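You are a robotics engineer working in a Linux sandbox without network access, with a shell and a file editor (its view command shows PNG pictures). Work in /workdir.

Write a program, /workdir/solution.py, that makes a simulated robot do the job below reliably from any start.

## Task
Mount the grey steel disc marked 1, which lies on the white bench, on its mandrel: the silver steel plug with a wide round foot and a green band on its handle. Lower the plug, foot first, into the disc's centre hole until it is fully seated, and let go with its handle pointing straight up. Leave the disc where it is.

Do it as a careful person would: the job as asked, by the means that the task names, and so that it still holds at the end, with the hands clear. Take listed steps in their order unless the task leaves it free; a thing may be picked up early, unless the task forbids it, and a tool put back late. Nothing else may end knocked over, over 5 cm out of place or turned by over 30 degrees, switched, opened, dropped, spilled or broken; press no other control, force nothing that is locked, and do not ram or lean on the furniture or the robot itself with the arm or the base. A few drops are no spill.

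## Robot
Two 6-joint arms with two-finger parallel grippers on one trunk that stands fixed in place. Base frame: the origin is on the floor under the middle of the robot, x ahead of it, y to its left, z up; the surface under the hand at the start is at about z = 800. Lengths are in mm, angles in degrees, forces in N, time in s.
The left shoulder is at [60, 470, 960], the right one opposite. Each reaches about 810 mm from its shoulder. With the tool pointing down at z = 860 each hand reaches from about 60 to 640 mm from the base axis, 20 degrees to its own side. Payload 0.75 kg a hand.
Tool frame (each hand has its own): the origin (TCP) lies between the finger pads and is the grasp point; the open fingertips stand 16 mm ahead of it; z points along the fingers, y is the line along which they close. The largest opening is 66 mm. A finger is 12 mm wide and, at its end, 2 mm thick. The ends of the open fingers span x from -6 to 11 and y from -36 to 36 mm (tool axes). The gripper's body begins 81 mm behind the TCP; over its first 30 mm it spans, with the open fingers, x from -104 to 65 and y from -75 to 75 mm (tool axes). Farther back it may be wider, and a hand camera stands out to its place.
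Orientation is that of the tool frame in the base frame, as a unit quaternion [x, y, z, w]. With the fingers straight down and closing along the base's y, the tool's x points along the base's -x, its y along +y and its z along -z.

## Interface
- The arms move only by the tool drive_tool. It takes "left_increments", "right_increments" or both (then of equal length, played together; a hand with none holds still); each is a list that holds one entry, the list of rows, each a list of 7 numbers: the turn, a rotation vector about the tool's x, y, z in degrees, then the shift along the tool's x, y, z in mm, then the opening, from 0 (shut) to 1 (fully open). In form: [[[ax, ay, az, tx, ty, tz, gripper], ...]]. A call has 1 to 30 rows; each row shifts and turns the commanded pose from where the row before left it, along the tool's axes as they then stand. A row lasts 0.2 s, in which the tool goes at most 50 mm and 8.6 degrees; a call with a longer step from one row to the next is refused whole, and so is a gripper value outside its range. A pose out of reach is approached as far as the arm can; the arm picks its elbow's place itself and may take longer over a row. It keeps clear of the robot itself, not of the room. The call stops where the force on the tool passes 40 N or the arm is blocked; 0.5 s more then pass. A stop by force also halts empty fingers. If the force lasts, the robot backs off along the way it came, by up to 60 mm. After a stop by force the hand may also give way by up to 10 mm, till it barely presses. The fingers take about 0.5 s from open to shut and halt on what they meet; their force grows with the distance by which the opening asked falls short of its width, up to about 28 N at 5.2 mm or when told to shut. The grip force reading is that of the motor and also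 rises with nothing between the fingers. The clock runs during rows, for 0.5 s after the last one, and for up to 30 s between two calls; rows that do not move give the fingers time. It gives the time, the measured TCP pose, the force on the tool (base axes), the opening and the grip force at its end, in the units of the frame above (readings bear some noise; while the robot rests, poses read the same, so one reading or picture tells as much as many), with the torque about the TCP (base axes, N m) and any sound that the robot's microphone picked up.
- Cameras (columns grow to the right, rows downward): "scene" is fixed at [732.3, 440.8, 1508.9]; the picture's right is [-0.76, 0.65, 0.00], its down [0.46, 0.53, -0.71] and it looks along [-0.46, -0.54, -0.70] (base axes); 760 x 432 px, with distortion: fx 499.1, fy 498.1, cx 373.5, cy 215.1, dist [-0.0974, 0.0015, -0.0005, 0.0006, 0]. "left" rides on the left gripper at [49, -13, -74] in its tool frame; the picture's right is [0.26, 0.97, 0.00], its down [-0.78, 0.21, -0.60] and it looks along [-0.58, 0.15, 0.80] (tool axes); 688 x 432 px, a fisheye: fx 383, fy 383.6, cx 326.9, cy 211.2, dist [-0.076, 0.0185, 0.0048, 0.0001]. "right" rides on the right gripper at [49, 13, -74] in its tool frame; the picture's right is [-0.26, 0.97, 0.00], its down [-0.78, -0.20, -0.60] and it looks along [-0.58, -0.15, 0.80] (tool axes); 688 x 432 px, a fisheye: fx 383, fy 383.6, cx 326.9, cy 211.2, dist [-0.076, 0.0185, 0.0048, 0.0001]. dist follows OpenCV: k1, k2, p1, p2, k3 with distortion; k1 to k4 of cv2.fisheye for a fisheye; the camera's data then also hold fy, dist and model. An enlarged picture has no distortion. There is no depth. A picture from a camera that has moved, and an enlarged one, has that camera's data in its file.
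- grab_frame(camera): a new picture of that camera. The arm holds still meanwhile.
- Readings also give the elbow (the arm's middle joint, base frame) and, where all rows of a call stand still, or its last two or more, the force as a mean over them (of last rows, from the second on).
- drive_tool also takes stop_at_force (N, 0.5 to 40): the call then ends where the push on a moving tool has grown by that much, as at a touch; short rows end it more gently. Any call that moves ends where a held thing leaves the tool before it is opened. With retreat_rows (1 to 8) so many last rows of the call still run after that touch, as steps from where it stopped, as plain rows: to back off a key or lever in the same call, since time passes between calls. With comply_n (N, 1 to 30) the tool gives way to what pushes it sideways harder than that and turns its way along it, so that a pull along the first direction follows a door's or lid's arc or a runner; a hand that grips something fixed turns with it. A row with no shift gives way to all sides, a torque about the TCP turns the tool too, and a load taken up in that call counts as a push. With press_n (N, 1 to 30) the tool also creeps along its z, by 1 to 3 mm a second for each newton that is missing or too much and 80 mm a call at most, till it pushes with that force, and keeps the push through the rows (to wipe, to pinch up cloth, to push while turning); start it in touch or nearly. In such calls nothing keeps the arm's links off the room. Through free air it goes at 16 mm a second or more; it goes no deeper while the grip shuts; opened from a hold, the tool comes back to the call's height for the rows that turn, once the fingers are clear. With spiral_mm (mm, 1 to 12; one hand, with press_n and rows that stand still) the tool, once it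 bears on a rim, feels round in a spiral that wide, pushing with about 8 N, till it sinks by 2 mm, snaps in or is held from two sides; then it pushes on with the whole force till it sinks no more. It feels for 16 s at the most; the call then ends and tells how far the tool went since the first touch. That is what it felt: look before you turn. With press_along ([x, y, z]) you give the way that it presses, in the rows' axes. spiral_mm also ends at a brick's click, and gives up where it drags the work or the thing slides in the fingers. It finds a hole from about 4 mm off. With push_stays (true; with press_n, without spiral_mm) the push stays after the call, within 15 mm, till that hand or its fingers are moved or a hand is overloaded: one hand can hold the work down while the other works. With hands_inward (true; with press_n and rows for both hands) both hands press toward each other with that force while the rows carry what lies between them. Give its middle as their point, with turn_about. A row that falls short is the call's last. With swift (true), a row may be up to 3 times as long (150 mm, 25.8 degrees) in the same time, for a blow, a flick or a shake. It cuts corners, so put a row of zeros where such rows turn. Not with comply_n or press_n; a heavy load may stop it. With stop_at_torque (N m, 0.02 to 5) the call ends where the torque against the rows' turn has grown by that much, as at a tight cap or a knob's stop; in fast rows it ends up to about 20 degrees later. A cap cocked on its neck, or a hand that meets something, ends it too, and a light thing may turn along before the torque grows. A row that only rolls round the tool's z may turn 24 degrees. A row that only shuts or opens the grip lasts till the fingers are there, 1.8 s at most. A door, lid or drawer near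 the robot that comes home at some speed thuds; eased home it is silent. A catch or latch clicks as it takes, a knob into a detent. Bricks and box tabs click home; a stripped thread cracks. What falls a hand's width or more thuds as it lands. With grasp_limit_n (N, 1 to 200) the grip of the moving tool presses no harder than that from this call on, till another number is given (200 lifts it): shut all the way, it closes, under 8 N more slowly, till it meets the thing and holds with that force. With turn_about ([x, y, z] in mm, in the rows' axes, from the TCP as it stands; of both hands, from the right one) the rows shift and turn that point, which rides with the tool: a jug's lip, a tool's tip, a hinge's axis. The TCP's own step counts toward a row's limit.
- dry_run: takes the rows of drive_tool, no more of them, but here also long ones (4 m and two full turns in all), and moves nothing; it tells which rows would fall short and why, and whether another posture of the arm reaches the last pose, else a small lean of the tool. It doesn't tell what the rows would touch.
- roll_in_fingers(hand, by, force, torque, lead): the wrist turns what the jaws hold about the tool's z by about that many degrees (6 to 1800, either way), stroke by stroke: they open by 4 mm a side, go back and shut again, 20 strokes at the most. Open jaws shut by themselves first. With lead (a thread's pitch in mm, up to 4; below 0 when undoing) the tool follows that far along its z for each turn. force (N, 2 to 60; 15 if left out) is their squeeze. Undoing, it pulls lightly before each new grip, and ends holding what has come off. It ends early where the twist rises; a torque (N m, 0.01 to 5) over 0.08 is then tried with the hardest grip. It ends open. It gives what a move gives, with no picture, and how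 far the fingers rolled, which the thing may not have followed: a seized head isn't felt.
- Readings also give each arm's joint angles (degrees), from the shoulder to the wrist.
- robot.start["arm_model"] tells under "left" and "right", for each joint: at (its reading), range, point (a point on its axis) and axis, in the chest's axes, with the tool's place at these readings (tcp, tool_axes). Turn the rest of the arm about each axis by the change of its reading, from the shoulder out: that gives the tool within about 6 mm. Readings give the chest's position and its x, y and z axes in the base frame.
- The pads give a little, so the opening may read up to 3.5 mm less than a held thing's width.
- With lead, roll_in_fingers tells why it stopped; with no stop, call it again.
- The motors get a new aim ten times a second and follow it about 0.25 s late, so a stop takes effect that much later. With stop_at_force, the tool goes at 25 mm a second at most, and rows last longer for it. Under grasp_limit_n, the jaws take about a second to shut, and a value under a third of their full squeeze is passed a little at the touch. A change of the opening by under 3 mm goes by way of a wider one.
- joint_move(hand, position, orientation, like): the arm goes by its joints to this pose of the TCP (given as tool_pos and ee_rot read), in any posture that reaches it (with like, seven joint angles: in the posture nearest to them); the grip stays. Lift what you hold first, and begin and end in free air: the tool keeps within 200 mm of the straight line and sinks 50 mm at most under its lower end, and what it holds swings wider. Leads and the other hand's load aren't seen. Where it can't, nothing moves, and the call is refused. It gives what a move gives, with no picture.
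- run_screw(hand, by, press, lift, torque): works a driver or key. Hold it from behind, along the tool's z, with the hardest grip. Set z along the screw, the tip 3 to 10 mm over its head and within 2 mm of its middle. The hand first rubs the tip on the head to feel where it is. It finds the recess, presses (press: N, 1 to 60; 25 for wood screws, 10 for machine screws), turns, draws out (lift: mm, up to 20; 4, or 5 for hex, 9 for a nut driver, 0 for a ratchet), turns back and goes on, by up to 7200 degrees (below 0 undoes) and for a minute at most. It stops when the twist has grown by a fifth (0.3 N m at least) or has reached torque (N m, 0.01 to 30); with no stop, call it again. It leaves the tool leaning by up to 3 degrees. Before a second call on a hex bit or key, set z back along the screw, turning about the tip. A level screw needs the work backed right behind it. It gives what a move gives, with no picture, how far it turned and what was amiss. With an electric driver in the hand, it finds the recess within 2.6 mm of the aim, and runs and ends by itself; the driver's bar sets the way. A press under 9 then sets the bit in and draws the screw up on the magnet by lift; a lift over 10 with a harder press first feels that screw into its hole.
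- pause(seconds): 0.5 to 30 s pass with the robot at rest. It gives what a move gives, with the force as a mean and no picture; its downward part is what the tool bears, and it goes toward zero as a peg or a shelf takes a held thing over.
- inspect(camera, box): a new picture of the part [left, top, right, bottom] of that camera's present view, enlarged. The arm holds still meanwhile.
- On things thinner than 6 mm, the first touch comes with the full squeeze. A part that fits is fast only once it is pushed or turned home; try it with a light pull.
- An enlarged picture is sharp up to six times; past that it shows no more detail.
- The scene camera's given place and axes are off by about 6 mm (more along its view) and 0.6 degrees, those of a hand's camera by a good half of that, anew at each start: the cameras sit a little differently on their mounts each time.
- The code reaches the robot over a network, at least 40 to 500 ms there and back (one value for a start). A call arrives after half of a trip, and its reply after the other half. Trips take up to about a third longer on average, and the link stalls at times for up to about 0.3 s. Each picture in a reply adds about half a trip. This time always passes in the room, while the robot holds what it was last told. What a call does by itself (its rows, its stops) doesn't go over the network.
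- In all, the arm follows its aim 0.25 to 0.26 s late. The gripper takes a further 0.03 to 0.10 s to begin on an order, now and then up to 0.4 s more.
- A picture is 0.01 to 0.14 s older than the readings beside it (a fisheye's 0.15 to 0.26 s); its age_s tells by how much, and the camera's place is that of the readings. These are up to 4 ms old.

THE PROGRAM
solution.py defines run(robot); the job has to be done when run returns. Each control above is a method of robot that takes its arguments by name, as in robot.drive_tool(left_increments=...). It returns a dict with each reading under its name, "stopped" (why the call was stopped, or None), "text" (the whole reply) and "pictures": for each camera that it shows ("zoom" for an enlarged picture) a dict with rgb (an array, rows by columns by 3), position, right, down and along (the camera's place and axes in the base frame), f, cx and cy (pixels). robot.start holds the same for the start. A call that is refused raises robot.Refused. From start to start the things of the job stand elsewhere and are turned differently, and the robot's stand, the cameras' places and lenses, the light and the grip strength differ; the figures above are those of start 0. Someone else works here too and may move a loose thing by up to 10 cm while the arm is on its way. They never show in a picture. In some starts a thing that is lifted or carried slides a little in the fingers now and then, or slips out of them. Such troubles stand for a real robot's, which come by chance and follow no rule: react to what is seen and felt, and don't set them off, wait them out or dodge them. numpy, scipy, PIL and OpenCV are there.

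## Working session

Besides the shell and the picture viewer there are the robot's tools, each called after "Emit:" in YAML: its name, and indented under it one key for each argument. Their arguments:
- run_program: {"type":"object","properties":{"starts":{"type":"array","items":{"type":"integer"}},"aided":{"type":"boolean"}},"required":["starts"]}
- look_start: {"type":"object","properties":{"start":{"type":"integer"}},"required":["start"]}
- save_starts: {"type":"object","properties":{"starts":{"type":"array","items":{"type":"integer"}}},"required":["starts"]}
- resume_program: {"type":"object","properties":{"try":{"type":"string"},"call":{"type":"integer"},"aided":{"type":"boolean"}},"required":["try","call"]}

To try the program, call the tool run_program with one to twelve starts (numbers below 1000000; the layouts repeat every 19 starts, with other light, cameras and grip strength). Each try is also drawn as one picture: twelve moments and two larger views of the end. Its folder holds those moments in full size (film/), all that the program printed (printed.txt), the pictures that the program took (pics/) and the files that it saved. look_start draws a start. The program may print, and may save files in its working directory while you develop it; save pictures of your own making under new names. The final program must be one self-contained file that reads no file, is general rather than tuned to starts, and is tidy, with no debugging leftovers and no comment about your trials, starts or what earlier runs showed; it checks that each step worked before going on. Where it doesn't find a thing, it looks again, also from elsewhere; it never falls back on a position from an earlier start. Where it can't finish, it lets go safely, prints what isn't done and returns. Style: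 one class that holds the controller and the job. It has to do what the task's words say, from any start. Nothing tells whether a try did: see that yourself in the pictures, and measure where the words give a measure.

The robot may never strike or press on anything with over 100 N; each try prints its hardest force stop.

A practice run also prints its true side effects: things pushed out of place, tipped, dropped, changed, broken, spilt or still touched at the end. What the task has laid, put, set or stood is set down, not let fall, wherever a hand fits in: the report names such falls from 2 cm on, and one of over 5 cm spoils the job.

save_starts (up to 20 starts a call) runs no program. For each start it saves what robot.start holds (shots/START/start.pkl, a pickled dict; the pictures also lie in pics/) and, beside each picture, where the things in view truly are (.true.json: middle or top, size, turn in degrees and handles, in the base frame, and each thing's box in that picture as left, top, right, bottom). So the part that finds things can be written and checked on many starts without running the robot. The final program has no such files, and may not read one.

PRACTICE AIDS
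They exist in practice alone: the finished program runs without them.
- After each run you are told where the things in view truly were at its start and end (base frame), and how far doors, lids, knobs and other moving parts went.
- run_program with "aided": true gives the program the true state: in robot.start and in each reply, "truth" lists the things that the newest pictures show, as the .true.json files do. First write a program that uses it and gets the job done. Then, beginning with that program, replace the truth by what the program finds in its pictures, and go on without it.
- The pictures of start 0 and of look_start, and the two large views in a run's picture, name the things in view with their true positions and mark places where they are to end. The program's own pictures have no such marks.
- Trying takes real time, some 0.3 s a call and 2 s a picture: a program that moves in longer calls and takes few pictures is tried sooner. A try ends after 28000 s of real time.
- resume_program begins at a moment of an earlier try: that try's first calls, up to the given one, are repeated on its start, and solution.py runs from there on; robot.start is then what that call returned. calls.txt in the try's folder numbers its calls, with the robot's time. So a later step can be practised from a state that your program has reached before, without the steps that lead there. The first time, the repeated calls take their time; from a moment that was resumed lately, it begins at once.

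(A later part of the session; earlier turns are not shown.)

View /tmp/m.png

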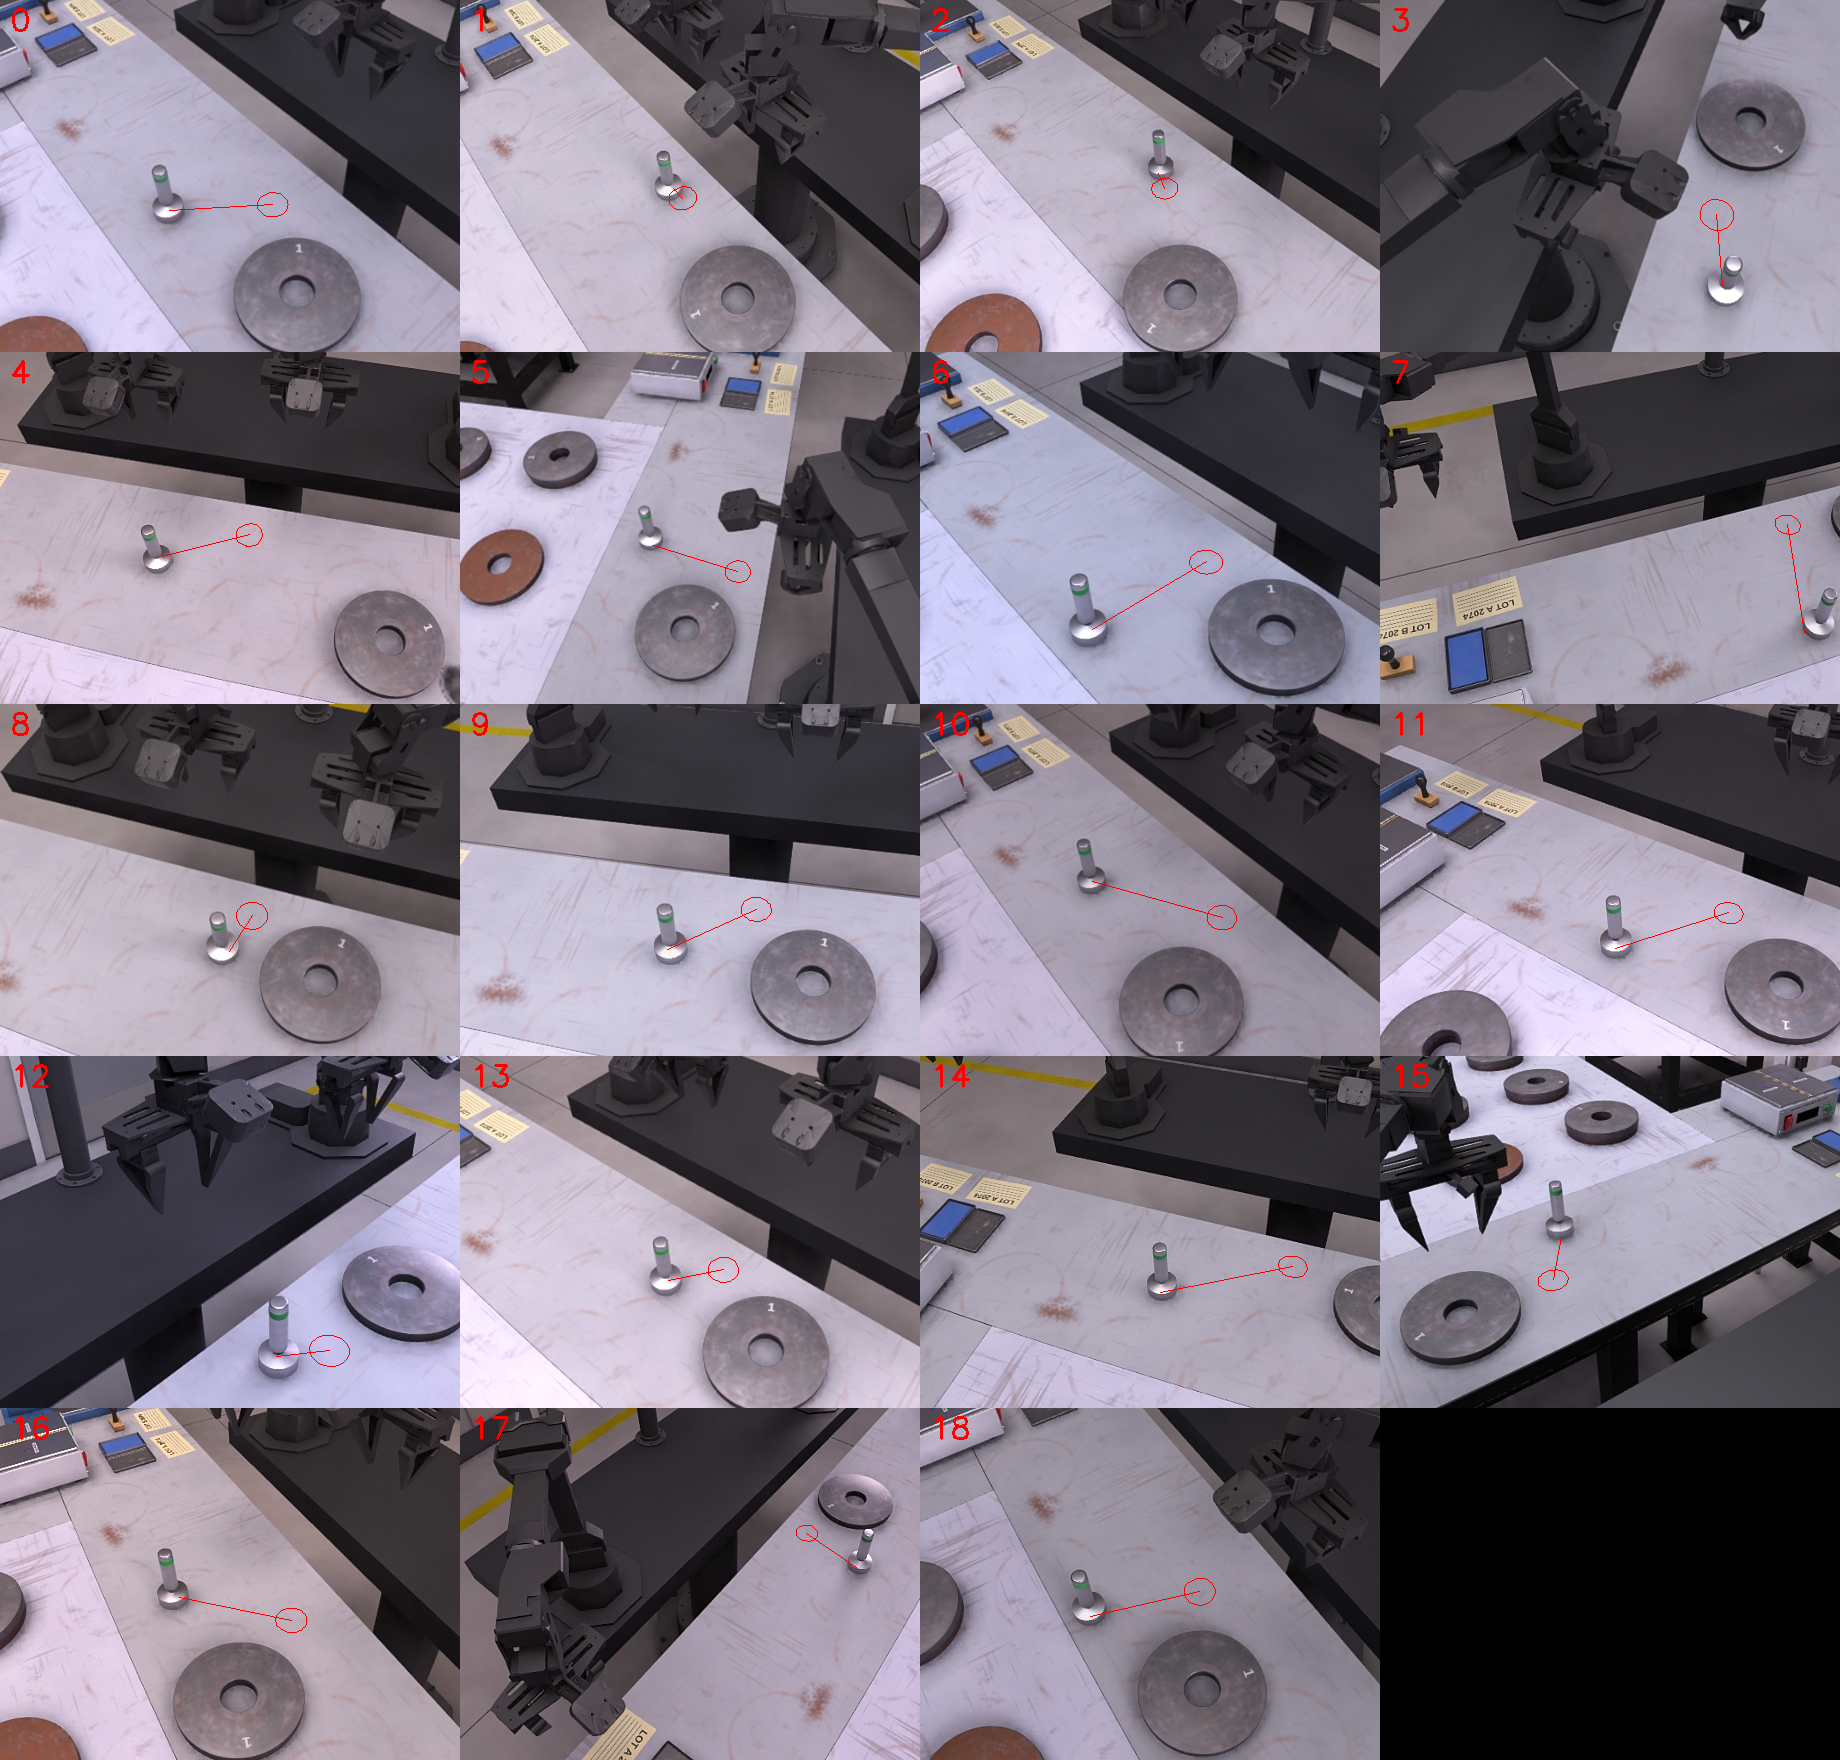

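```bash
cd /workdir && cat dev/build.sh && cat dev/head.py && cat dev/motion.py
```

```text
#!/bin/bash
cd /workdir/dev
cat head.py motion.py vision.py job.py > /workdir/solution.py
if [ "$1" = final ]; then cat tail.py >> /workdir/solution.py; else cat debug.py $@ >> /workdir/solution.py; fi
python3 -c "compile(open('/workdir/solution.py').read(),'s','exec')"
"""Seats the plug with the green band in the centre hole of the disc marked 1.

Both parts are found by fitting their outlines to the edges in camera pictures. A pose of
either part is (base, axis): the middle of its underside and its unit axis, so that the plug
is seated when the two poses agree. Lengths are in mm and angles in degrees.
"""
import cv2
import numpy as np
from scipy.spatial.transform import Rotation


class MandrelJob:
    """The controller of the two arms, their cameras, and the job done with them."""

    UP = np.array([0.0, 0.0, 1.0])
    BENCH_Z = 800.0
    TRAVEL_Z = 980.0
    WORK_AREA = ((200.0, 850.0), (-620.0, 680.0))

    DISC_RADIUS, DISC_HEIGHT, HOLE_RADIUS, CHAMFER = 96.5, 18.0, 27.2, 1.0
    # The plug's cylinders: from height, to height, radius.
    FOOT = (1.7, 21.7, 27.0)
    HANDLE = (35.7, 113.0, 12.0)
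    BAND = (95.0, 105.0, 12.27)
    BAND_MIDDLE = 100.0
    # Where the fingers take the handle to lift the plug, to slide it and to stand it up.
    LIFTING_GRIP, SLIDING_GRIP, RAISING_GRIP = 62.0, 50.0, 88.0

    HANDS = ("left", "right")
    JOINTS = [0, 1, 3, 4, 5, 6]
    ROW_TIME = 0.2
    # How far a joint's command leads it when it turns down (first row) and up (second row):
    # for friction, and for the weights of arm and plug for each metre of the tool's lever.
    FRICTION_LEAD = np.array([[-0.12, 0.0, -0.45, -0.1, -0.1, -0.25], [0.12, 0.0, 0.45, 0.1, 0.1, 0.25]])
    ARM_LEAD = np.array([[0.0, 4.5, 1.2, 1.0, 1.0, 0.0], [0.0, 0.4, 1.2, 1.0, 1.0, 0.0]])
    PLUG_LEAD = np.array([[0.0, 3.0, 0.6, 2.8, 2.8, 0.0], [0.0, 1.7, 0.6, 2.8, 2.8, 0.0]])
    EASY_STRETCH, MOST_STRETCH = 0.89, 0.975
    # The shoulder lifts the plug only this far out, and farther for each degree that the tool leans.
    LIFTING_RADIUS, RADIUS_PER_DEGREE = 520.0, 1.8
    LEAST_TILT, MOST_LIFTING_TILT = 20, 35
    # The soft wrist gives way outward under a push, so the foot is aimed this much inward.
    INWARD_BIAS = 1.2

    def __init__(self, robot):
        self.robot = robot
        self.now = dict(robot.start)
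        self.arms = {hand: self.arm_model(hand) for hand in self.HANDS}
        self.command = {hand: None for hand in self.HANDS}
        self.opening = {hand: 1.0 for hand in self.HANDS}
        self.learnt_lead = {hand: np.zeros((2, 6)) for hand in self.HANDS}
        self.lifting_radius = self.LIFTING_RADIUS
        # What the cameras have shown of the error in each hand's readings.
        self.twist = {hand: np.eye(3) for hand in self.HANDS}
        self.rise = {hand: 0.0 for hand in self.HANDS}
        # The disc's base and the picture that it was found in; the plug's pose while it is free.
        self.disc, self.bench_view, self.plug = None, None, None
        # The hand that holds the plug, the plug's pose in its tool frame, the share of weight that it bears.
        self.holder, self.hold, self.borne = None, None, 0.0

    # ---------------------------------------------------------------- arms

    def arm_model(self, hand):
        model = self.robot.start["arm_model"][hand]
        chest, axes = np.array(self.now["chest position"]), np.array(self.now["chest axes"])
        points = chest + np.array(model["point"])[self.JOINTS] @ axes
        tcp = chest + np.array(model["tcp"]) @ axes
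        return {"at": np.array(model["at"])[self.JOINTS],
                "range": np.array(model["range"])[self.JOINTS],
                "points": points,
                "axes": self.unit(np.array(model["axis"])[self.JOINTS] @ axes),
                "tcp": tcp,
                "tool": Rotation.from_matrix((np.array(model["tool_axes"]) @ axes).T).as_matrix(),
                "shoulder": points[1],
                "length": np.linalg.norm(points[2] - points[1]) + np.linalg.norm(points[4] - points[2]),
                "hand length": np.linalg.norm(tcp - points[4])}

    def forward(self, hand, joints):
        """The tool's position and axes at these joint angles, and its Jacobian for a degree."""
        arm = self.arms[hand]
        turn, shift, axes, points = np.eye(3), np.zeros(3), [], []
        for axis, point, change in zip(arm["axes"], arm["points"], np.radians(joints - arm["at"])):
            axes.append(turn @ axis)
            points.append(turn @ point + shift)
            turn = turn @ cv2.Rodrigues(axis * change)[0]
            shift = points[-1] - turn @ point
        tcp, axes = turn @ arm["tcp"] + shift, np.array(axes)
        jacobian = np.hstack([np.cross(axes, tcp - points), arm["hand length"] * axes]).T
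        return tcp, turn @ arm["tool"], np.radians(jacobian)

    def inverse(self, hand, position, axes, joints, calm=False):
        """The joint angles near the given ones that come closest to a pose.

        When calm, the tool rather turns about the vertical than the forearm rolls round a straight wrist.
        """
        low, high = self.arms[hand]["range"].T
        low = np.maximum(low, [-180, -180, 18, -180, -180, -180])
        weights = np.array([1, 1, 1, 0.4, 0.4, 0.1])
        for _ in range(60):
            tcp, tool, jacobian = self.forward(hand, joints)
            turn = Rotation.from_matrix(axes @ tool.T).as_rotvec()
            error = weights * np.concatenate([position - tcp, self.arms[hand]["hand length"] * turn])
            jacobian = weights[:, None] * jacobian
            stiff = calm * 0.3 * np.exp(-(joints[4] / 18) ** 2) * np.eye(6)[3]
            step = np.linalg.solve(jacobian.T @ jacobian + np.diag(0.002 + stiff),
                                   jacobian.T @ error - stiff * joints)
            joints = np.clip(joints + step * 10 / max(10, np.abs(step).max()), low, high)
            if np.abs(step).max() < 0.005:
                break
        return joints

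    def read_pose(self, hand):
        return (np.array(self.now[hand + "_tool_pos"]),
                Rotation.from_quat(self.now[hand + "_ee_rot"]).as_matrix())

    def read_joints(self, hand):
        angles = np.array(self.now[hand + "_joint angles"])[self.JOINTS]
        return self.inverse(hand, *self.read_pose(hand), angles)

    def pose(self, hand):
        """The tool's pose, corrected by what its camera has shown."""
        position, axes = self.read_pose(hand)
        return position + self.rise[hand] * self.UP, axes @ self.twist[hand]

    def call(self, control, **arguments):
        try:
            reply = getattr(self.robot, control)(**arguments)
        except self.robot.Refused as refusal:
            raise RuntimeError(f"{control} was refused: {refusal}") from None
        self.now.update({name: value for name, value in reply.items() if name.startswith(self.HANDS)})
        return reply

    def lead(self, hand, joints, ways):
        """How far each joint's command must lead it to turn it down (-1), hold it (0) or turn it up (1)."""
        levers = np.degrees(self.forward(hand, joints)[2][2]) / 1000
        weight = self.ARM_LEAD + self.borne * (hand == self.holder) * self.PLUG_LEAD
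        down, up = self.FRICTION_LEAD + weight * levers + self.learnt_lead[hand]
        return (up + down) / 2 + ways * (up - down) / 2

    def commanded(self, hand):
        """The commanded pose. Where it is not known, it is set to the one that holds the arm still."""
        if self.command[hand] is None:
            joints = self.read_joints(hand)
            position, axes, _ = self.forward(hand, joints + self.lead(hand, joints, 0))
            try:
                stopped = self.call("joint_move", hand=hand, position=position.tolist(),
                                    orientation=Rotation.from_matrix(axes).as_quat().tolist(),
                                    like=list(self.now[hand + "_joint angles"]))["stopped"]
            except RuntimeError:
                stopped = True
            self.command[hand] = self.read_pose(hand) if stopped else (position, axes)
        return self.command[hand]

    def drive(self, hand, poses, **options):
        """Commands the poses, one a row."""
        rows, after = [], []
        position, axes = self.commanded(hand)
        for goal, goal_axes in poses:
            turn = Rotation.from_matrix(axes.T @ goal_axes).as_rotvec(degrees=True)
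            parts = int(max(np.linalg.norm(goal - position) / 48, np.linalg.norm(turn) / 8.4)) + 1
            shift = (goal - position) / parts
            for _ in range(parts):
                rows.append([*map(float, turn / parts), *map(float, shift @ axes), self.opening[hand]])
                position, axes = position + shift, axes @ self.rotation(turn / parts)
                after.append((position, axes))
        for first in range(0, len(rows), 30):
            self.command[hand] = None
            reply = self.call("drive_tool", **{hand + "_increments": [rows[first:first + 30]]}, **options)
            if reply["stopped"]:
                raise RuntimeError(reply["stopped"])
            self.command[hand] = after[first:first + 30][-1]

    def move(self, hand, position, axes, speed=180.0, touching=False):
        """Moves the tool in a straight line and returns how far from the goal it came to rest."""
        command = self.commanded(hand)
        start, start_axes = self.pose(hand)
        turn = Rotation.from_matrix(start_axes.T @ axes).as_rotvec(degrees=True)
        seconds = max(np.linalg.norm(position - start) / speed, np.linalg.norm(turn) / 30)
        count = int(seconds / self.ROW_TIME) + 1
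        shares = np.linspace(0, 1, count + 1)[1:]
        if count > 2:
            shares = np.array([0.3 / count, *shares[:-1], 1 - 0.3 / count, 1])
        joints = turned_at = self.read_joints(hand)
        lead = self.inverse(hand, *command, joints) - joints
        ways, runs, poses = np.zeros(6), np.zeros(6), []
        for share in [*shares, 1, 1]:
            joints = self.inverse(hand, start + share * (position - start) - self.rise[hand] * self.UP,
                                  start_axes @ self.rotation(share * turn) @ self.twist[hand].T, joints, True)
            change = np.where(np.abs(joints - turned_at) > 0.07, joints - turned_at, 0)
            runs = np.where(change * ways < 0, 0, runs) + np.abs(change)
            ways, turned_at = np.where(change != 0, np.sign(change), ways), turned_at + change
            lead = lead + np.clip(self.lead(hand, joints, ways) - lead, -1.5, 1.5)
            poses.append(self.forward(hand, joints + lead)[:2])
        self.drive(hand, poses)
        if not touching:
            self.learn_lead(hand, joints, ways, runs)
        return self.pose(hand)[0] - position

    def learn_lead(self, hand, goal, ways, runs):
        """Adjusts the leads of the three big joints by what they fell short in a move through free air."""
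        short = (goal - self.read_joints(hand)) * np.where(runs > 1, 0.6, 0.4) * [1, 1, 1, 0, 0, 0]
        learnt = self.learnt_lead[hand] + short * np.array([ways < 0, ways > 0])
        self.learnt_lead[hand] = np.clip(learnt, -0.6, 0.6)

    def settle(self, hand, position, axes, speed=180.0, within=2.0):
        """Moves to a pose and corrects until the readings agree with it."""
        for _ in range(3):
            if np.linalg.norm(self.move(hand, position, axes, speed)) < within:
                break

    def grip(self, hand, opening, force=200):
        command = self.commanded(hand)
        self.opening[hand] = opening
        self.drive(hand, [command] * (5 if force == 200 else 9), grasp_limit_n=force)

    def radius(self, hand, point):
        """The level distance from the shoulder to a point."""
        return np.linalg.norm((point - self.arms[hand]["shoulder"])[..., :2], axis=-1)

    def bearing(self, hand, point):
        """The level direction from the shoulder to a point."""
        return self.unit((point - self.arms[hand]["shoulder"]) * [1, 1, 0])

    def nearer_hand(self, point):
        return min(self.HANDS, key=lambda hand: self.radius(hand, point))

    def leaning(self, hand, point, tilt):
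        """Tool axes with the fingers down and leant outward by the tilt, the camera behind them."""
        out = self.bearing(hand, point)
        side = np.cross(self.UP, out)
        return self.rotation(-tilt * side) @ np.column_stack([-out, side, -self.UP])

    def stretch(self, hand, position, axes):
        """The share of the arm's length that a pose takes."""
        arm = self.arms[hand]
        return np.linalg.norm(position - arm["hand length"] * axes[:, 2] - arm["shoulder"]) / arm["length"]

    def reaching_tilt(self, hand, base):
        """The least tilt of the tool with which the hand reaches a plug there with ease, or None."""
        tilts = np.arange(self.LEAST_TILT, 61, 5)
        held = base + self.LIFTING_GRIP * self.UP
        stretches = np.array([self.stretch(hand, held, self.leaning(hand, base, tilt)) for tilt in tilts])
        if stretches.min() > self.MOST_STRETCH:
            return None
        return int(tilts[np.argmax(stretches <= max(self.EASY_STRETCH, stretches.min()))])

    def lifting_tilt(self, hand, base):
        """The tilt of the tool that suits lifting a plug there."""
        tilt = (self.radius(hand, base) + 15 - self.lifting_radius) / self.RADIUS_PER_DEGREE
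        return float(np.clip(tilt, self.LEAST_TILT, self.MOST_LIFTING_TILT))

    def can_lift(self, hand, base, tilt=MOST_LIFTING_TILT):
        return self.radius(hand, base) <= self.lifting_radius + self.RADIUS_PER_DEGREE * tilt

    def withdraw(self, hand):
        """Raises the empty hand to the height for travelling."""
        position, axes = self.pose(hand)
        if position[2] < self.TRAVEL_Z - 25:
            if self.stretch(hand, position + 120 * self.UP, axes) > 0.93:
                position = position - 50 * self.bearing(hand, position)
            self.move(hand, np.array([*position[:2], self.TRAVEL_Z]), axes, 100)

    def park(self, hand):
        """Brings the empty hand to its own side, clear of the work."""
        shoulder = self.arms[hand]["shoulder"]
        place = shoulder + [240, -80 * np.sign(shoulder[1]), 110]
        if np.linalg.norm(self.pose(hand)[0] - place) > 40:
            self.withdraw(hand)
            self.move(hand, place, self.leaning(hand, place, 0), 220)

    def travel(self, hand, position, axes):
        """Brings the empty, open hand to a pose above the work, the other hand out of its way."""
        self.park(self.HANDS[hand == "left"])
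        self.withdraw(hand)
        self.opening[hand] = 1.0
        self.move(hand, position, axes, 220)
```

```bash
cd /workdir && cat dev/job.py
```

```text
    def shows_mark(self, view, disc):
        """How well the best match on the disc's face agrees with the figure 1, from 0 to 1."""
        face, usable = self.polar(view, disc, np.arange(90, 60, -0.4), 1180)
        face, usable = (np.hstack([part, part[:, :60]]) for part in (face.mean(2), usable))
        figure = np.zeros((56, 48), np.float32)
        for stroke in (((25, 11), (25, 44)), ((24, 11), (13, 18)), ((12, 44), (36, 44))):
            cv2.line(figure, *stroke, 1.0, 5)
        match = cv2.matchTemplate(face, cv2.GaussianBlur(figure, (0, 0), 1.8), cv2.TM_CCOEFF_NORMED)
        whole = cv2.matchTemplate(np.float32(usable), np.ones_like(figure), cv2.TM_CCORR) > figure.size - 1
        return float(np.max(np.nan_to_num(match) * whole))

    def is_grey(self, view, disc):
        face, usable = self.polar(view, disc, np.arange(45.0, 80, 5), 90)
        colour = np.median(face[usable], axis=0) if usable.any() else np.array([1.0, 0, 0])
        return colour.min() > 0.72 * colour.max()

    # ---------------------------------------------------------------- looking

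    def view_of(self, camera, picture):
        position = np.array(picture["position"])
        axes = np.column_stack([picture["right"], picture["down"], picture["along"]])
        if camera == "scene":
            return self.make_view(picture, position, axes)
        (read, read_axes), (tcp, tool) = self.read_pose(camera), self.pose(camera)
        half = self.now[camera + "_width"] / 2
        finger = np.array([[x, half + y, z] for xs, ys, z in (((-8, 13), (6, 8), 18), ((-22, 24), (8, 44), -38))
                           for x in xs for y in ys])
        fingers = [tcp + (finger * [1, side, 1]) @ tool.T for side in (-1, 1)]
        return self.make_view(picture, tcp + tool @ read_axes.T @ (position - read),
                              tool @ read_axes.T @ axes, fingers)

    def look(self, camera):
        return self.view_of(camera, self.call("grab_frame", camera=camera)["pictures"][camera])

    def enlarge(self, camera, box):
        height, width = self.robot.start["pictures"][camera]["rgb"].shape[:2]
        left, top = (int(np.clip(value, 0, most - 40)) for value, most in zip(box[:2], (width, height)))
        box = [left, top, int(np.clip(box[2], left + 40, width)), int(np.clip(box[3], top + 40, height))]
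        return self.view_of(camera, self.call("inspect", camera=camera, box=box)["pictures"]["zoom"])

    def enlarge_around(self, camera, view, point, radius):
        middle = self.project(view, point)
        half = radius * view["f"] / np.linalg.norm(point - view["position"])
        return self.enlarge(camera, [*(middle - half), *(middle + half)])

    def level(self, hand, pose, height):
        """Corrects the hand's readings by a thing seen at this pose that stands upright at that height."""
        position, axes = self.pose(hand)
        swing = self.swing(pose[1], self.UP)
        base = position + swing @ (pose[0] - position)
        self.twist[hand] = self.twist[hand] @ axes.T @ swing @ axes
        self.rise[hand] += height - base[2]
        return np.array([base[0], base[1], height]), self.UP

    def in_work_area(self, point):
        return (all(low <= value <= high for value, (low, high) in zip(point, self.WORK_AREA))
                and -50 < point[2] - self.BENCH_Z < 170)

    def plug_in(self, view, near=None, above=0.0):
        """The plug's pose in a view, or None. An axis near the given one is tried first."""
        patches = self.green_patches(view)
        trials = [(self.cone(self.UP if near is None else near, 11, 1.2), 1.0), (self.cone(self.UP, 112, 3.5), 2.5)]
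        best = None
        for axes, blur in trials:
            for rays in patches[:4]:
                pose, hits, share = self.plug_at_patch(view, rays, axes, blur, above)
                if hits >= 60 and share >= 0.5 and self.in_work_area(pose[0]):
                    if best is None or hits * share > best[1] * best[2]:
                        best = pose, hits, share
            if best is not None and best[2] >= 0.7:
                break
        return best and best[0]

    def discs_in(self, view, xs, ys, spread, plug=None):
        """The poses of the grey discs in a view whose middles lie within these bounds."""
        def outline(base, axis, eye):
            return self.disc_outline(base, axis, eye, plug)

        fits = [self.fit(view, outline, (place, self.UP), 9, spread) for place in self.rings(view, xs, ys, self.BENCH_Z)]
        fits.sort(key=lambda found: -found[1] * found[2])
        return [pose for pose, hits, share in fits if hits >= 45 and share >= 0.55 and self.is_grey(view, pose)]

    def search_views(self):
        """Pictures of the bench from one place after another."""
        yield "scene", self.look("scene")
        for hand in self.HANDS:
            if self.pose(hand)[0][2] > self.TRAVEL_Z - 30:
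                yield hand, self.look(hand)
        if self.holder:
            self.set_down()
        for hand in self.HANDS:
            self.park(hand)
        yield "scene", self.look("scene")
        for x, y, z in ((300, 60, 1080), (290, 250, 1080), (400, 130, 1020), (210, 130, 1050), (340, 420, 1080)):
            for hand in self.HANDS:
                place = np.array([x, y * np.sign(self.arms[hand]["shoulder"][1]), z])
                self.travel(hand, place, np.diag([-1.0, 1.0, -1.0]))
                yield hand, self.look(hand)

    def find_disc(self):
        """Looks for the grey disc that is marked 1."""
        for camera, view in self.search_views():
            spread = (20, 8, 0.7) if camera == "scene" else (20, 20, 4)
            for disc in self.discs_in(view, *self.WORK_AREA, spread):
                if self.reaching_tilt(self.nearer_hand(disc[0]), disc[0]) is None:
                    continue
                close = self.enlarge_around(camera, view, disc[0], 1.15 * self.DISC_RADIUS)
                disc = self.fit(close, self.disc_outline, disc, 6, spread)[0]
                if self.shows_mark(close, disc) > 0.72:
                    if camera != "scene":
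                        disc = self.level(camera, disc, self.BENCH_Z)
                    self.disc, self.bench_view = np.array([*disc[0][:2], self.BENCH_Z]), view
                    return
        raise RuntimeError("the disc marked 1 is not to be seen")

    def find_plug(self):
        """Looks for the plug, however it stands or lies."""
        for camera, view in self.search_views():
            plug = self.plug_in(view) if camera != "scene" else None
            for rays in self.green_patches(view):
                sight = self.unit(rays.mean(0))
                place = view["position"] + sight * (self.BENCH_Z + 60 - view["position"][2]) / min(sight[2], -0.01)
                if plug is None and self.in_work_area(place):
                    plug = self.plug_in(self.enlarge_around(camera, view, place, 125))
            if plug is not None:
                self.plug = plug
                return
        raise RuntimeError("the plug is not to be seen")

    def look_close(self, hand):
        """An enlarged picture of what lies at and ahead of the fingers."""
        return self.enlarge(hand, [90, 0, 570, 330])

    def stands(self, plug):
        return self.angle(plug[1], self.UP) < 12

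    def from_hole(self, point):
        return np.linalg.norm((point - self.disc)[..., :2], axis=-1)

    def is_off_disc(self, base):
        return self.from_hole(base) > self.DISC_RADIUS + self.FOOT[2] + 5

    def see_free(self, hand):
        """The free plug's pose by the hand's camera. A plug standing on the bench levels the hand's readings."""
        before, self.plug = self.plug, None
        self.plug = self.plug_in(self.look_close(hand), before[1]) or self.plug_in(self.look(hand))
        if self.plug is None:
            raise RuntimeError("the plug is not where it was")
        if self.stands(self.plug) and self.is_off_disc(self.plug[0]):
            self.plug = self.level(hand, self.plug, self.BENCH_Z)
        if np.linalg.norm((self.plug[0] - before[0])[:2]) > 45 or self.angle(self.plug[1], before[1]) > 20:
            raise RuntimeError("the plug has moved")
        return self.plug

    def held_plug(self):
        """The pose of the plug in the fingers, from how it was last seen to sit in them."""
        position, axes = self.pose(self.holder)
        return position + axes @ self.hold[0], axes @ self.hold[1]

    def take_hold(self, hand, plug):
        position, axes = self.pose(hand)
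        self.holder, self.hold, self.plug = hand, ((plug[0] - position) @ axes, plug[1] @ axes), None

    def holds_plug(self, hand):
        return self.opening[hand] == 0 and 17 < self.now[hand + "_width"] < 30

    def see_held(self, above=0.0):
        """Measures how the plug sits in the fingers and returns the picture."""
        hand = self.holder
        if not self.holds_plug(hand):
            raise RuntimeError("the plug has left the fingers")
        view = self.look_close(hand)
        plug = self.plug_in(view, self.held_plug()[1], above)
        if plug is None or np.linalg.norm(np.cross(self.pose(hand)[0] - plug[0], plug[1])) > 25:
            raise RuntimeError("the plug is not to be seen in the fingers")
        self.take_hold(hand, plug)
        return view

    def see_disc(self, hand, view, plug):
        """The disc's pose in a hand's picture, which also levels the hand's readings."""
        bounds = [(value - 130, value + 130) for value in self.disc[:2]]
        discs = self.discs_in(view, *bounds, (20, 8, 2), plug)
        if not discs:
            return None
        self.disc = self.level(hand, discs[0], self.BENCH_Z)[0]
        return discs[0]

    def see_over_hole(self):
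        """The held plug's pose, measured against the disc in one picture."""
        hand = self.holder
        view = self.see_held(above=self.DISC_HEIGHT + 1)
        if not (self.see_disc(hand, view, self.held_plug()) or self.see_disc(hand, self.look(hand), self.held_plug())):
            self.disc = None
            raise RuntimeError("the disc is not under the plug")
        return self.held_plug()

    # ---------------------------------------------------------------- handling the plug

    def close_on(self, hand, plug, force=200):
        self.grip(hand, 0.0, force)
        self.plug = None
        if not self.holds_plug(hand):
            raise RuntimeError("the fingers missed the handle")
        self.take_hold(hand, plug)
        self.borne = 0.0

    def pick(self, hand, tilt, height):
        """Grips the standing plug by its handle at this height."""
        base = self.plug[0]
        place = base - (75 + 1.6 * tilt) * self.bearing(hand, base)
        self.travel(hand, np.array([*place[:2], self.TRAVEL_Z]), self.leaning(hand, base, tilt))
        for back in (85, 0, 0, 0):
            base, axis = self.see_free(hand)
            axes = self.swing(self.UP, axis) @ self.leaning(hand, base, tilt)
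            place = base + height * axis - back * axes[:, 2]
            position, tool = self.pose(hand)
            if not back and np.linalg.norm(place - position) < 3 and abs(self.angle(tool[:, 1], axis) - 90) < 2:
                break
            self.move(hand, place, axes, 120 if back else 70)
        self.close_on(hand, self.plug)

    def raising_grip(self, hand, plug):
        """The tool's pose for standing the plug up, and the way that the grip point then goes."""
        base, axis = plug
        hinge = self.unit(np.cross(axis, self.UP))
        edge = base - self.FOOT[2] * np.cross(hinge, axis)
        turns = np.linspace(0, self.angle(axis, self.UP), 6)
        way = np.array([edge + self.rotation(turn * hinge) @ (base + self.RAISING_GRIP * axis - edge) for turn in turns])
        side = hinge if hinge @ np.cross(self.UP, self.bearing(hand, way[0])) > 0 else -hinge
        upright = np.column_stack([np.cross(side, -self.UP), side, -self.UP])
        choices = [self.rotation(lean * side) @ upright for lean in (0, -10, 10, -20, 20, -28, 28)]
        stretches = np.array([max(self.stretch(hand, point, axes) for point in way) for axes in choices])
        if stretches.min() > 0.99:
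            raise RuntimeError("the plug lies out of reach")
        axes = choices[np.argmax(stretches <= max(self.EASY_STRETCH, stretches.min() + 0.01))]
        return way - 5 * axes[:, 2], axes

    def stand_up(self):
        """Takes the fallen plug near its top and swings it up about the edge of its foot, in a light grip."""
        hand = self.nearer_hand(self.plug[0] + self.RAISING_GRIP / 2 * self.plug[1])
        way, axes = self.raising_grip(hand, self.plug)
        place = way[0] + 70 * axes[:, 0] - 40 * self.bearing(hand, way[0])
        self.travel(hand, np.array([*place[:2], self.TRAVEL_Z - 20]), axes)
        for back in (60, 30, 0, 0):
            way, axes = self.raising_grip(hand, self.see_free(hand))
            self.move(hand, way[0] - back * axes[:, 2], axes, 70, touching=not back)
        self.close_on(hand, self.plug, force=9)
        start = self.pose(hand)[0]
        for point in way[1:]:
            self.move(hand, start + point - way[0], axes, 50, touching=True)
        self.grip(hand, 0.0)
        self.take_hold(hand, (self.pose(hand)[0] - self.RAISING_GRIP * self.UP, self.UP))
        self.see_held()

    def bring(self, base, speed, touching=False, within=None):
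        """Moves the held plug, upright, to have its base there; returns how far off it came to rest."""
        hand = self.holder
        (position, axes), plug = self.pose(hand), self.held_plug()
        turn = self.swing(plug[1], self.UP)
        if np.linalg.norm((base - plug[0])[:2]) > 20:
            turn = self.swing(self.bearing(hand, plug[0]), self.bearing(hand, base)) @ turn
        goal = base + turn @ (position - plug[0]), turn @ axes
        if within:
            self.settle(hand, *goal, speed, within)
        else:
            self.move(hand, *goal, speed, touching)
        return self.held_plug()[0] - base

    def held_tilt(self):
        """How far the tool leans outward when the plug in it is upright."""
        base, axis = self.held_plug()
        fingers = self.swing(axis, self.UP) @ self.pose(self.holder)[1][:, 2]
        return np.degrees(np.arctan2(fingers @ self.bearing(self.holder, base), -fingers[2]))

    def passes_disc(self, start, ends):
        """How near the straight ways from the start to these ends come to the disc's middle."""
        shares = np.linspace(0, 1, 25).reshape(-1, *[1] * ends.ndim)
        return self.from_hole(start + shares * (ends - start)).min(0)

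    def carry(self, place):
        """Carries the plug to above a place, no higher than it takes to clear the disc."""
        hand, start = self.holder, self.held_plug()[0]
        crosses = self.passes_disc(start, place) < self.DISC_RADIUS + self.FOOT[2] + 30
        height = self.BENCH_Z + 13 + crosses * self.DISC_HEIGHT
        self.borne = 1.0
        if start[2] < height - 5 and self.bring(np.array([*start[:2], height]), 40, within=4)[2] < -6:
            self.lifting_radius = self.radius(hand, start) - self.RADIUS_PER_DEGREE * self.held_tilt() - 15
            raise RuntimeError("the arm does not lift the plug this far out")
        for _ in range(5):
            self.see_held()
            way = np.array([*place[:2], height]) - self.held_plug()[0]
            if np.linalg.norm(way[:2]) < 12:
                break
            self.bring(self.held_plug()[0] + way * [1, 1, 0] / np.ceil(np.linalg.norm(way) / 150) + way[2] * self.UP, 60)

    def slide(self, place):
        """Slides the standing plug over the bench, where it is too far out to be lifted."""
        self.borne = 0.3
        for _ in range(6):
            way = (place - self.held_plug()[0]) * [1, 1, 0]
            if np.linalg.norm(way) < 15:
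                break
            goal = self.held_plug()[0] + way / np.ceil(np.linalg.norm(way) / 100)
            self.bring(np.array([*goal[:2], self.BENCH_Z]), 50, touching=True)
            self.see_held()

    def let_go(self):
        hand, self.plug = self.holder, self.held_plug()
        self.grip(hand, 1.0)
        self.holder = None
        self.withdraw(hand)

    def set_down(self):
        """Lowers the plug until what is under it bears it, and lets go."""
        base = self.held_plug()[0]
        for height in self.BENCH_Z - np.array([12, 22, 32]):
            if self.bring(np.array([*base[:2], height]), 25, touching=True)[2] > 7:
                return self.let_go()
        self.bring(base, 50)
        raise RuntimeError("nothing bears the plug here")

    def free_place(self, hand, start, sliding):
        """A free place on the bench where this hand can stand the plug for the hand that seats it."""
        cell, view = 5.0, self.bench_view
        gx, gy = np.meshgrid(*(np.arange(low, high, cell) for low, high in self.WORK_AREA))
        bench = np.dstack([gx, gy, np.full_like(gx, self.BENCH_Z)])
        pixels = self.project(view, bench)
        grey = self.sample(view["image"], pixels).mean(2) * self.sample(view["usable"], pixels)
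        white = np.percentile(grey[np.abs(self.from_hole(bench) - self.DISC_RADIUS - 40) < 15], 70)
        free = cv2.morphologyEx(np.uint8(grey > 0.7 * white), cv2.MORPH_CLOSE, np.ones((3, 3)))
        way = np.linalg.norm((bench - start)[..., :2], axis=2)
        room = cell * cv2.distanceTransform(free | (way < 40), cv2.DIST_L2, 5)
        room = np.minimum(room, (self.passes_disc(start, bench) if sliding else self.from_hole(bench)) - self.DISC_RADIUS)
        cost = (np.maximum(self.radius(self.nearer_hand(self.disc), bench), self.lifting_radius + 25)
                + 0.5 * np.maximum(self.radius(hand, bench), 600) + 0.05 * way + 3 * np.maximum(68 - room, 0))
        return bench[np.unravel_index(cost.argmin(), cost.shape)]

    # ---------------------------------------------------------------- the job

    def take(self):
        """Grips the standing plug: with the hand that seats it if that can lift it, else with the nearer."""
        hand, base = self.nearer_hand(self.disc), self.plug[0]
        if self.can_lift(hand, base) or not self.is_off_disc(base):
            return self.pick(hand, max(self.lifting_tilt(hand, place) for place in (base, self.disc)), self.LIFTING_GRIP)
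        hand = self.nearer_hand(base)
        sliding = not self.can_lift(hand, base)
        tilts = [self.reaching_tilt(hand, place) for place in (base, self.free_place(hand, base, sliding))]
        if None in tilts:
            self.plug = None
            raise RuntimeError("the plug is out of reach")
        if sliding:
            return self.pick(hand, max(tilts), self.SLIDING_GRIP)
        return self.pick(hand, max(self.lifting_tilt(hand, base), *tilts), self.LIFTING_GRIP)

    def hand_over(self):
        """Stands the held plug where the hand that seats it can lift it."""
        hand, base = self.holder, self.held_plug()[0]
        sliding = self.borne < 1 and self.is_off_disc(base) and not self.can_lift(hand, base, min(self.held_tilt(), 35))
        place = self.free_place(hand, base, sliding)
        if sliding:
            self.slide(place)
        else:
            self.carry(place)
        self.set_down()

    def seat(self):
        """Lowers the held plug into the hole, checking it by sight, and lets go once it is at the bottom."""
        if self.from_hole(self.held_plug()[0]) > 12:
            self.carry(self.disc)
        self.borne = 1.0
        for _ in range(24):
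            base, axis = self.see_over_hole()
            aim = self.disc - self.INWARD_BIAS * self.bearing(self.holder, self.disc)
            height, off = base[2] - self.disc[2], np.linalg.norm((base - aim)[:2])
            if height < 1.5 and off < 4:
                return self.let_go()
            if height < self.DISC_HEIGHT - 3 and off < 4:
                self.bring(aim + (height - 12) * self.UP, 15, touching=True)
            elif 1 < height - self.DISC_HEIGHT < 9 and off < 1.5 and self.angle(axis, self.UP) < 1.2:
                self.bring(aim + (self.DISC_HEIGHT - 9) * self.UP, 15, touching=True)
            else:
                self.bring(aim + (self.DISC_HEIGHT + (5 if off < 15 else 12)) * self.UP, 30, within=1.2)
        raise RuntimeError("the plug does not go into the hole")

    def is_seated(self):
        """Looks, with the hand clear, whether the plug stands upright at the bottom of the hole."""
        hand = self.nearer_hand(self.disc)
        place = self.disc - 130 * self.bearing(hand, self.disc)
        self.travel(hand, np.array([*place[:2], self.TRAVEL_Z - 20]), self.leaning(hand, self.disc, 15))
        view = self.look_close(hand)
        self.plug = plug = self.plug_in(view, above=self.DISC_HEIGHT + 1)
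        disc = plug and self.see_disc(hand, view, plug)
        if disc is None:
            self.plug = None
            raise RuntimeError("the plug and the disc are not to be seen together")
        height, lean = (plug[0] - disc[0]) @ disc[1], self.angle(plug[1], disc[1])
        off = np.linalg.norm(np.cross(plug[0] - disc[0], disc[1]))
        print(f"The foot is {height:.1f} mm above the bottom, {off:.1f} mm off centre and leans by {lean:.1f} degrees.")
        return height < 2.5 and off < 4 and lean < 3

    def clear_empty_hands(self):
        """Takes a hand that has shut on nothing away from the work and opens it."""
        if self.holder and not self.holds_plug(self.holder):
            self.holder = None
        for hand in self.HANDS:
            if hand != self.holder and self.opening[hand] < 1:
                if self.now[hand + "_width"] < 5:
                    self.withdraw(hand)
                self.grip(hand, 1.0)
                self.withdraw(hand)

    def step(self):
        """Does the next thing that the state of the work calls for; True once the job is done."""
        self.clear_empty_hands()
        if self.disc is None:
            self.find_disc()
        if self.holder is None:
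            if self.plug is None:
                self.find_plug()
            if self.from_hole(self.plug[0]) < 30 and self.stands(self.plug) and self.is_seated():
                return True
            if self.stands(self.plug):
                self.take()
            else:
                self.stand_up()
                if self.is_off_disc(self.held_plug()[0]):
                    self.set_down()
                    return False
        hand, base, tilt = self.holder, self.held_plug()[0], self.held_tilt()
        suits = (hand == self.nearer_hand(self.disc) and 10 < tilt < self.MOST_LIFTING_TILT + 6
                 and (self.borne == 1 or not self.is_off_disc(base) or self.can_lift(hand, base, tilt + 3)))
        if suits:
            self.seat()
        else:
            self.hand_over()
        return False

    def run(self):
        for _ in range(14):
            try:
                if self.step():
                    for hand in self.HANDS:
                        self.park(hand)
                    print("Done: the plug is seated in the disc marked 1.")
                    return
            except RuntimeError as trouble:
                print(f"Trouble: {trouble}.")
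        print("Not done: the plug is not seated in the disc.")
```

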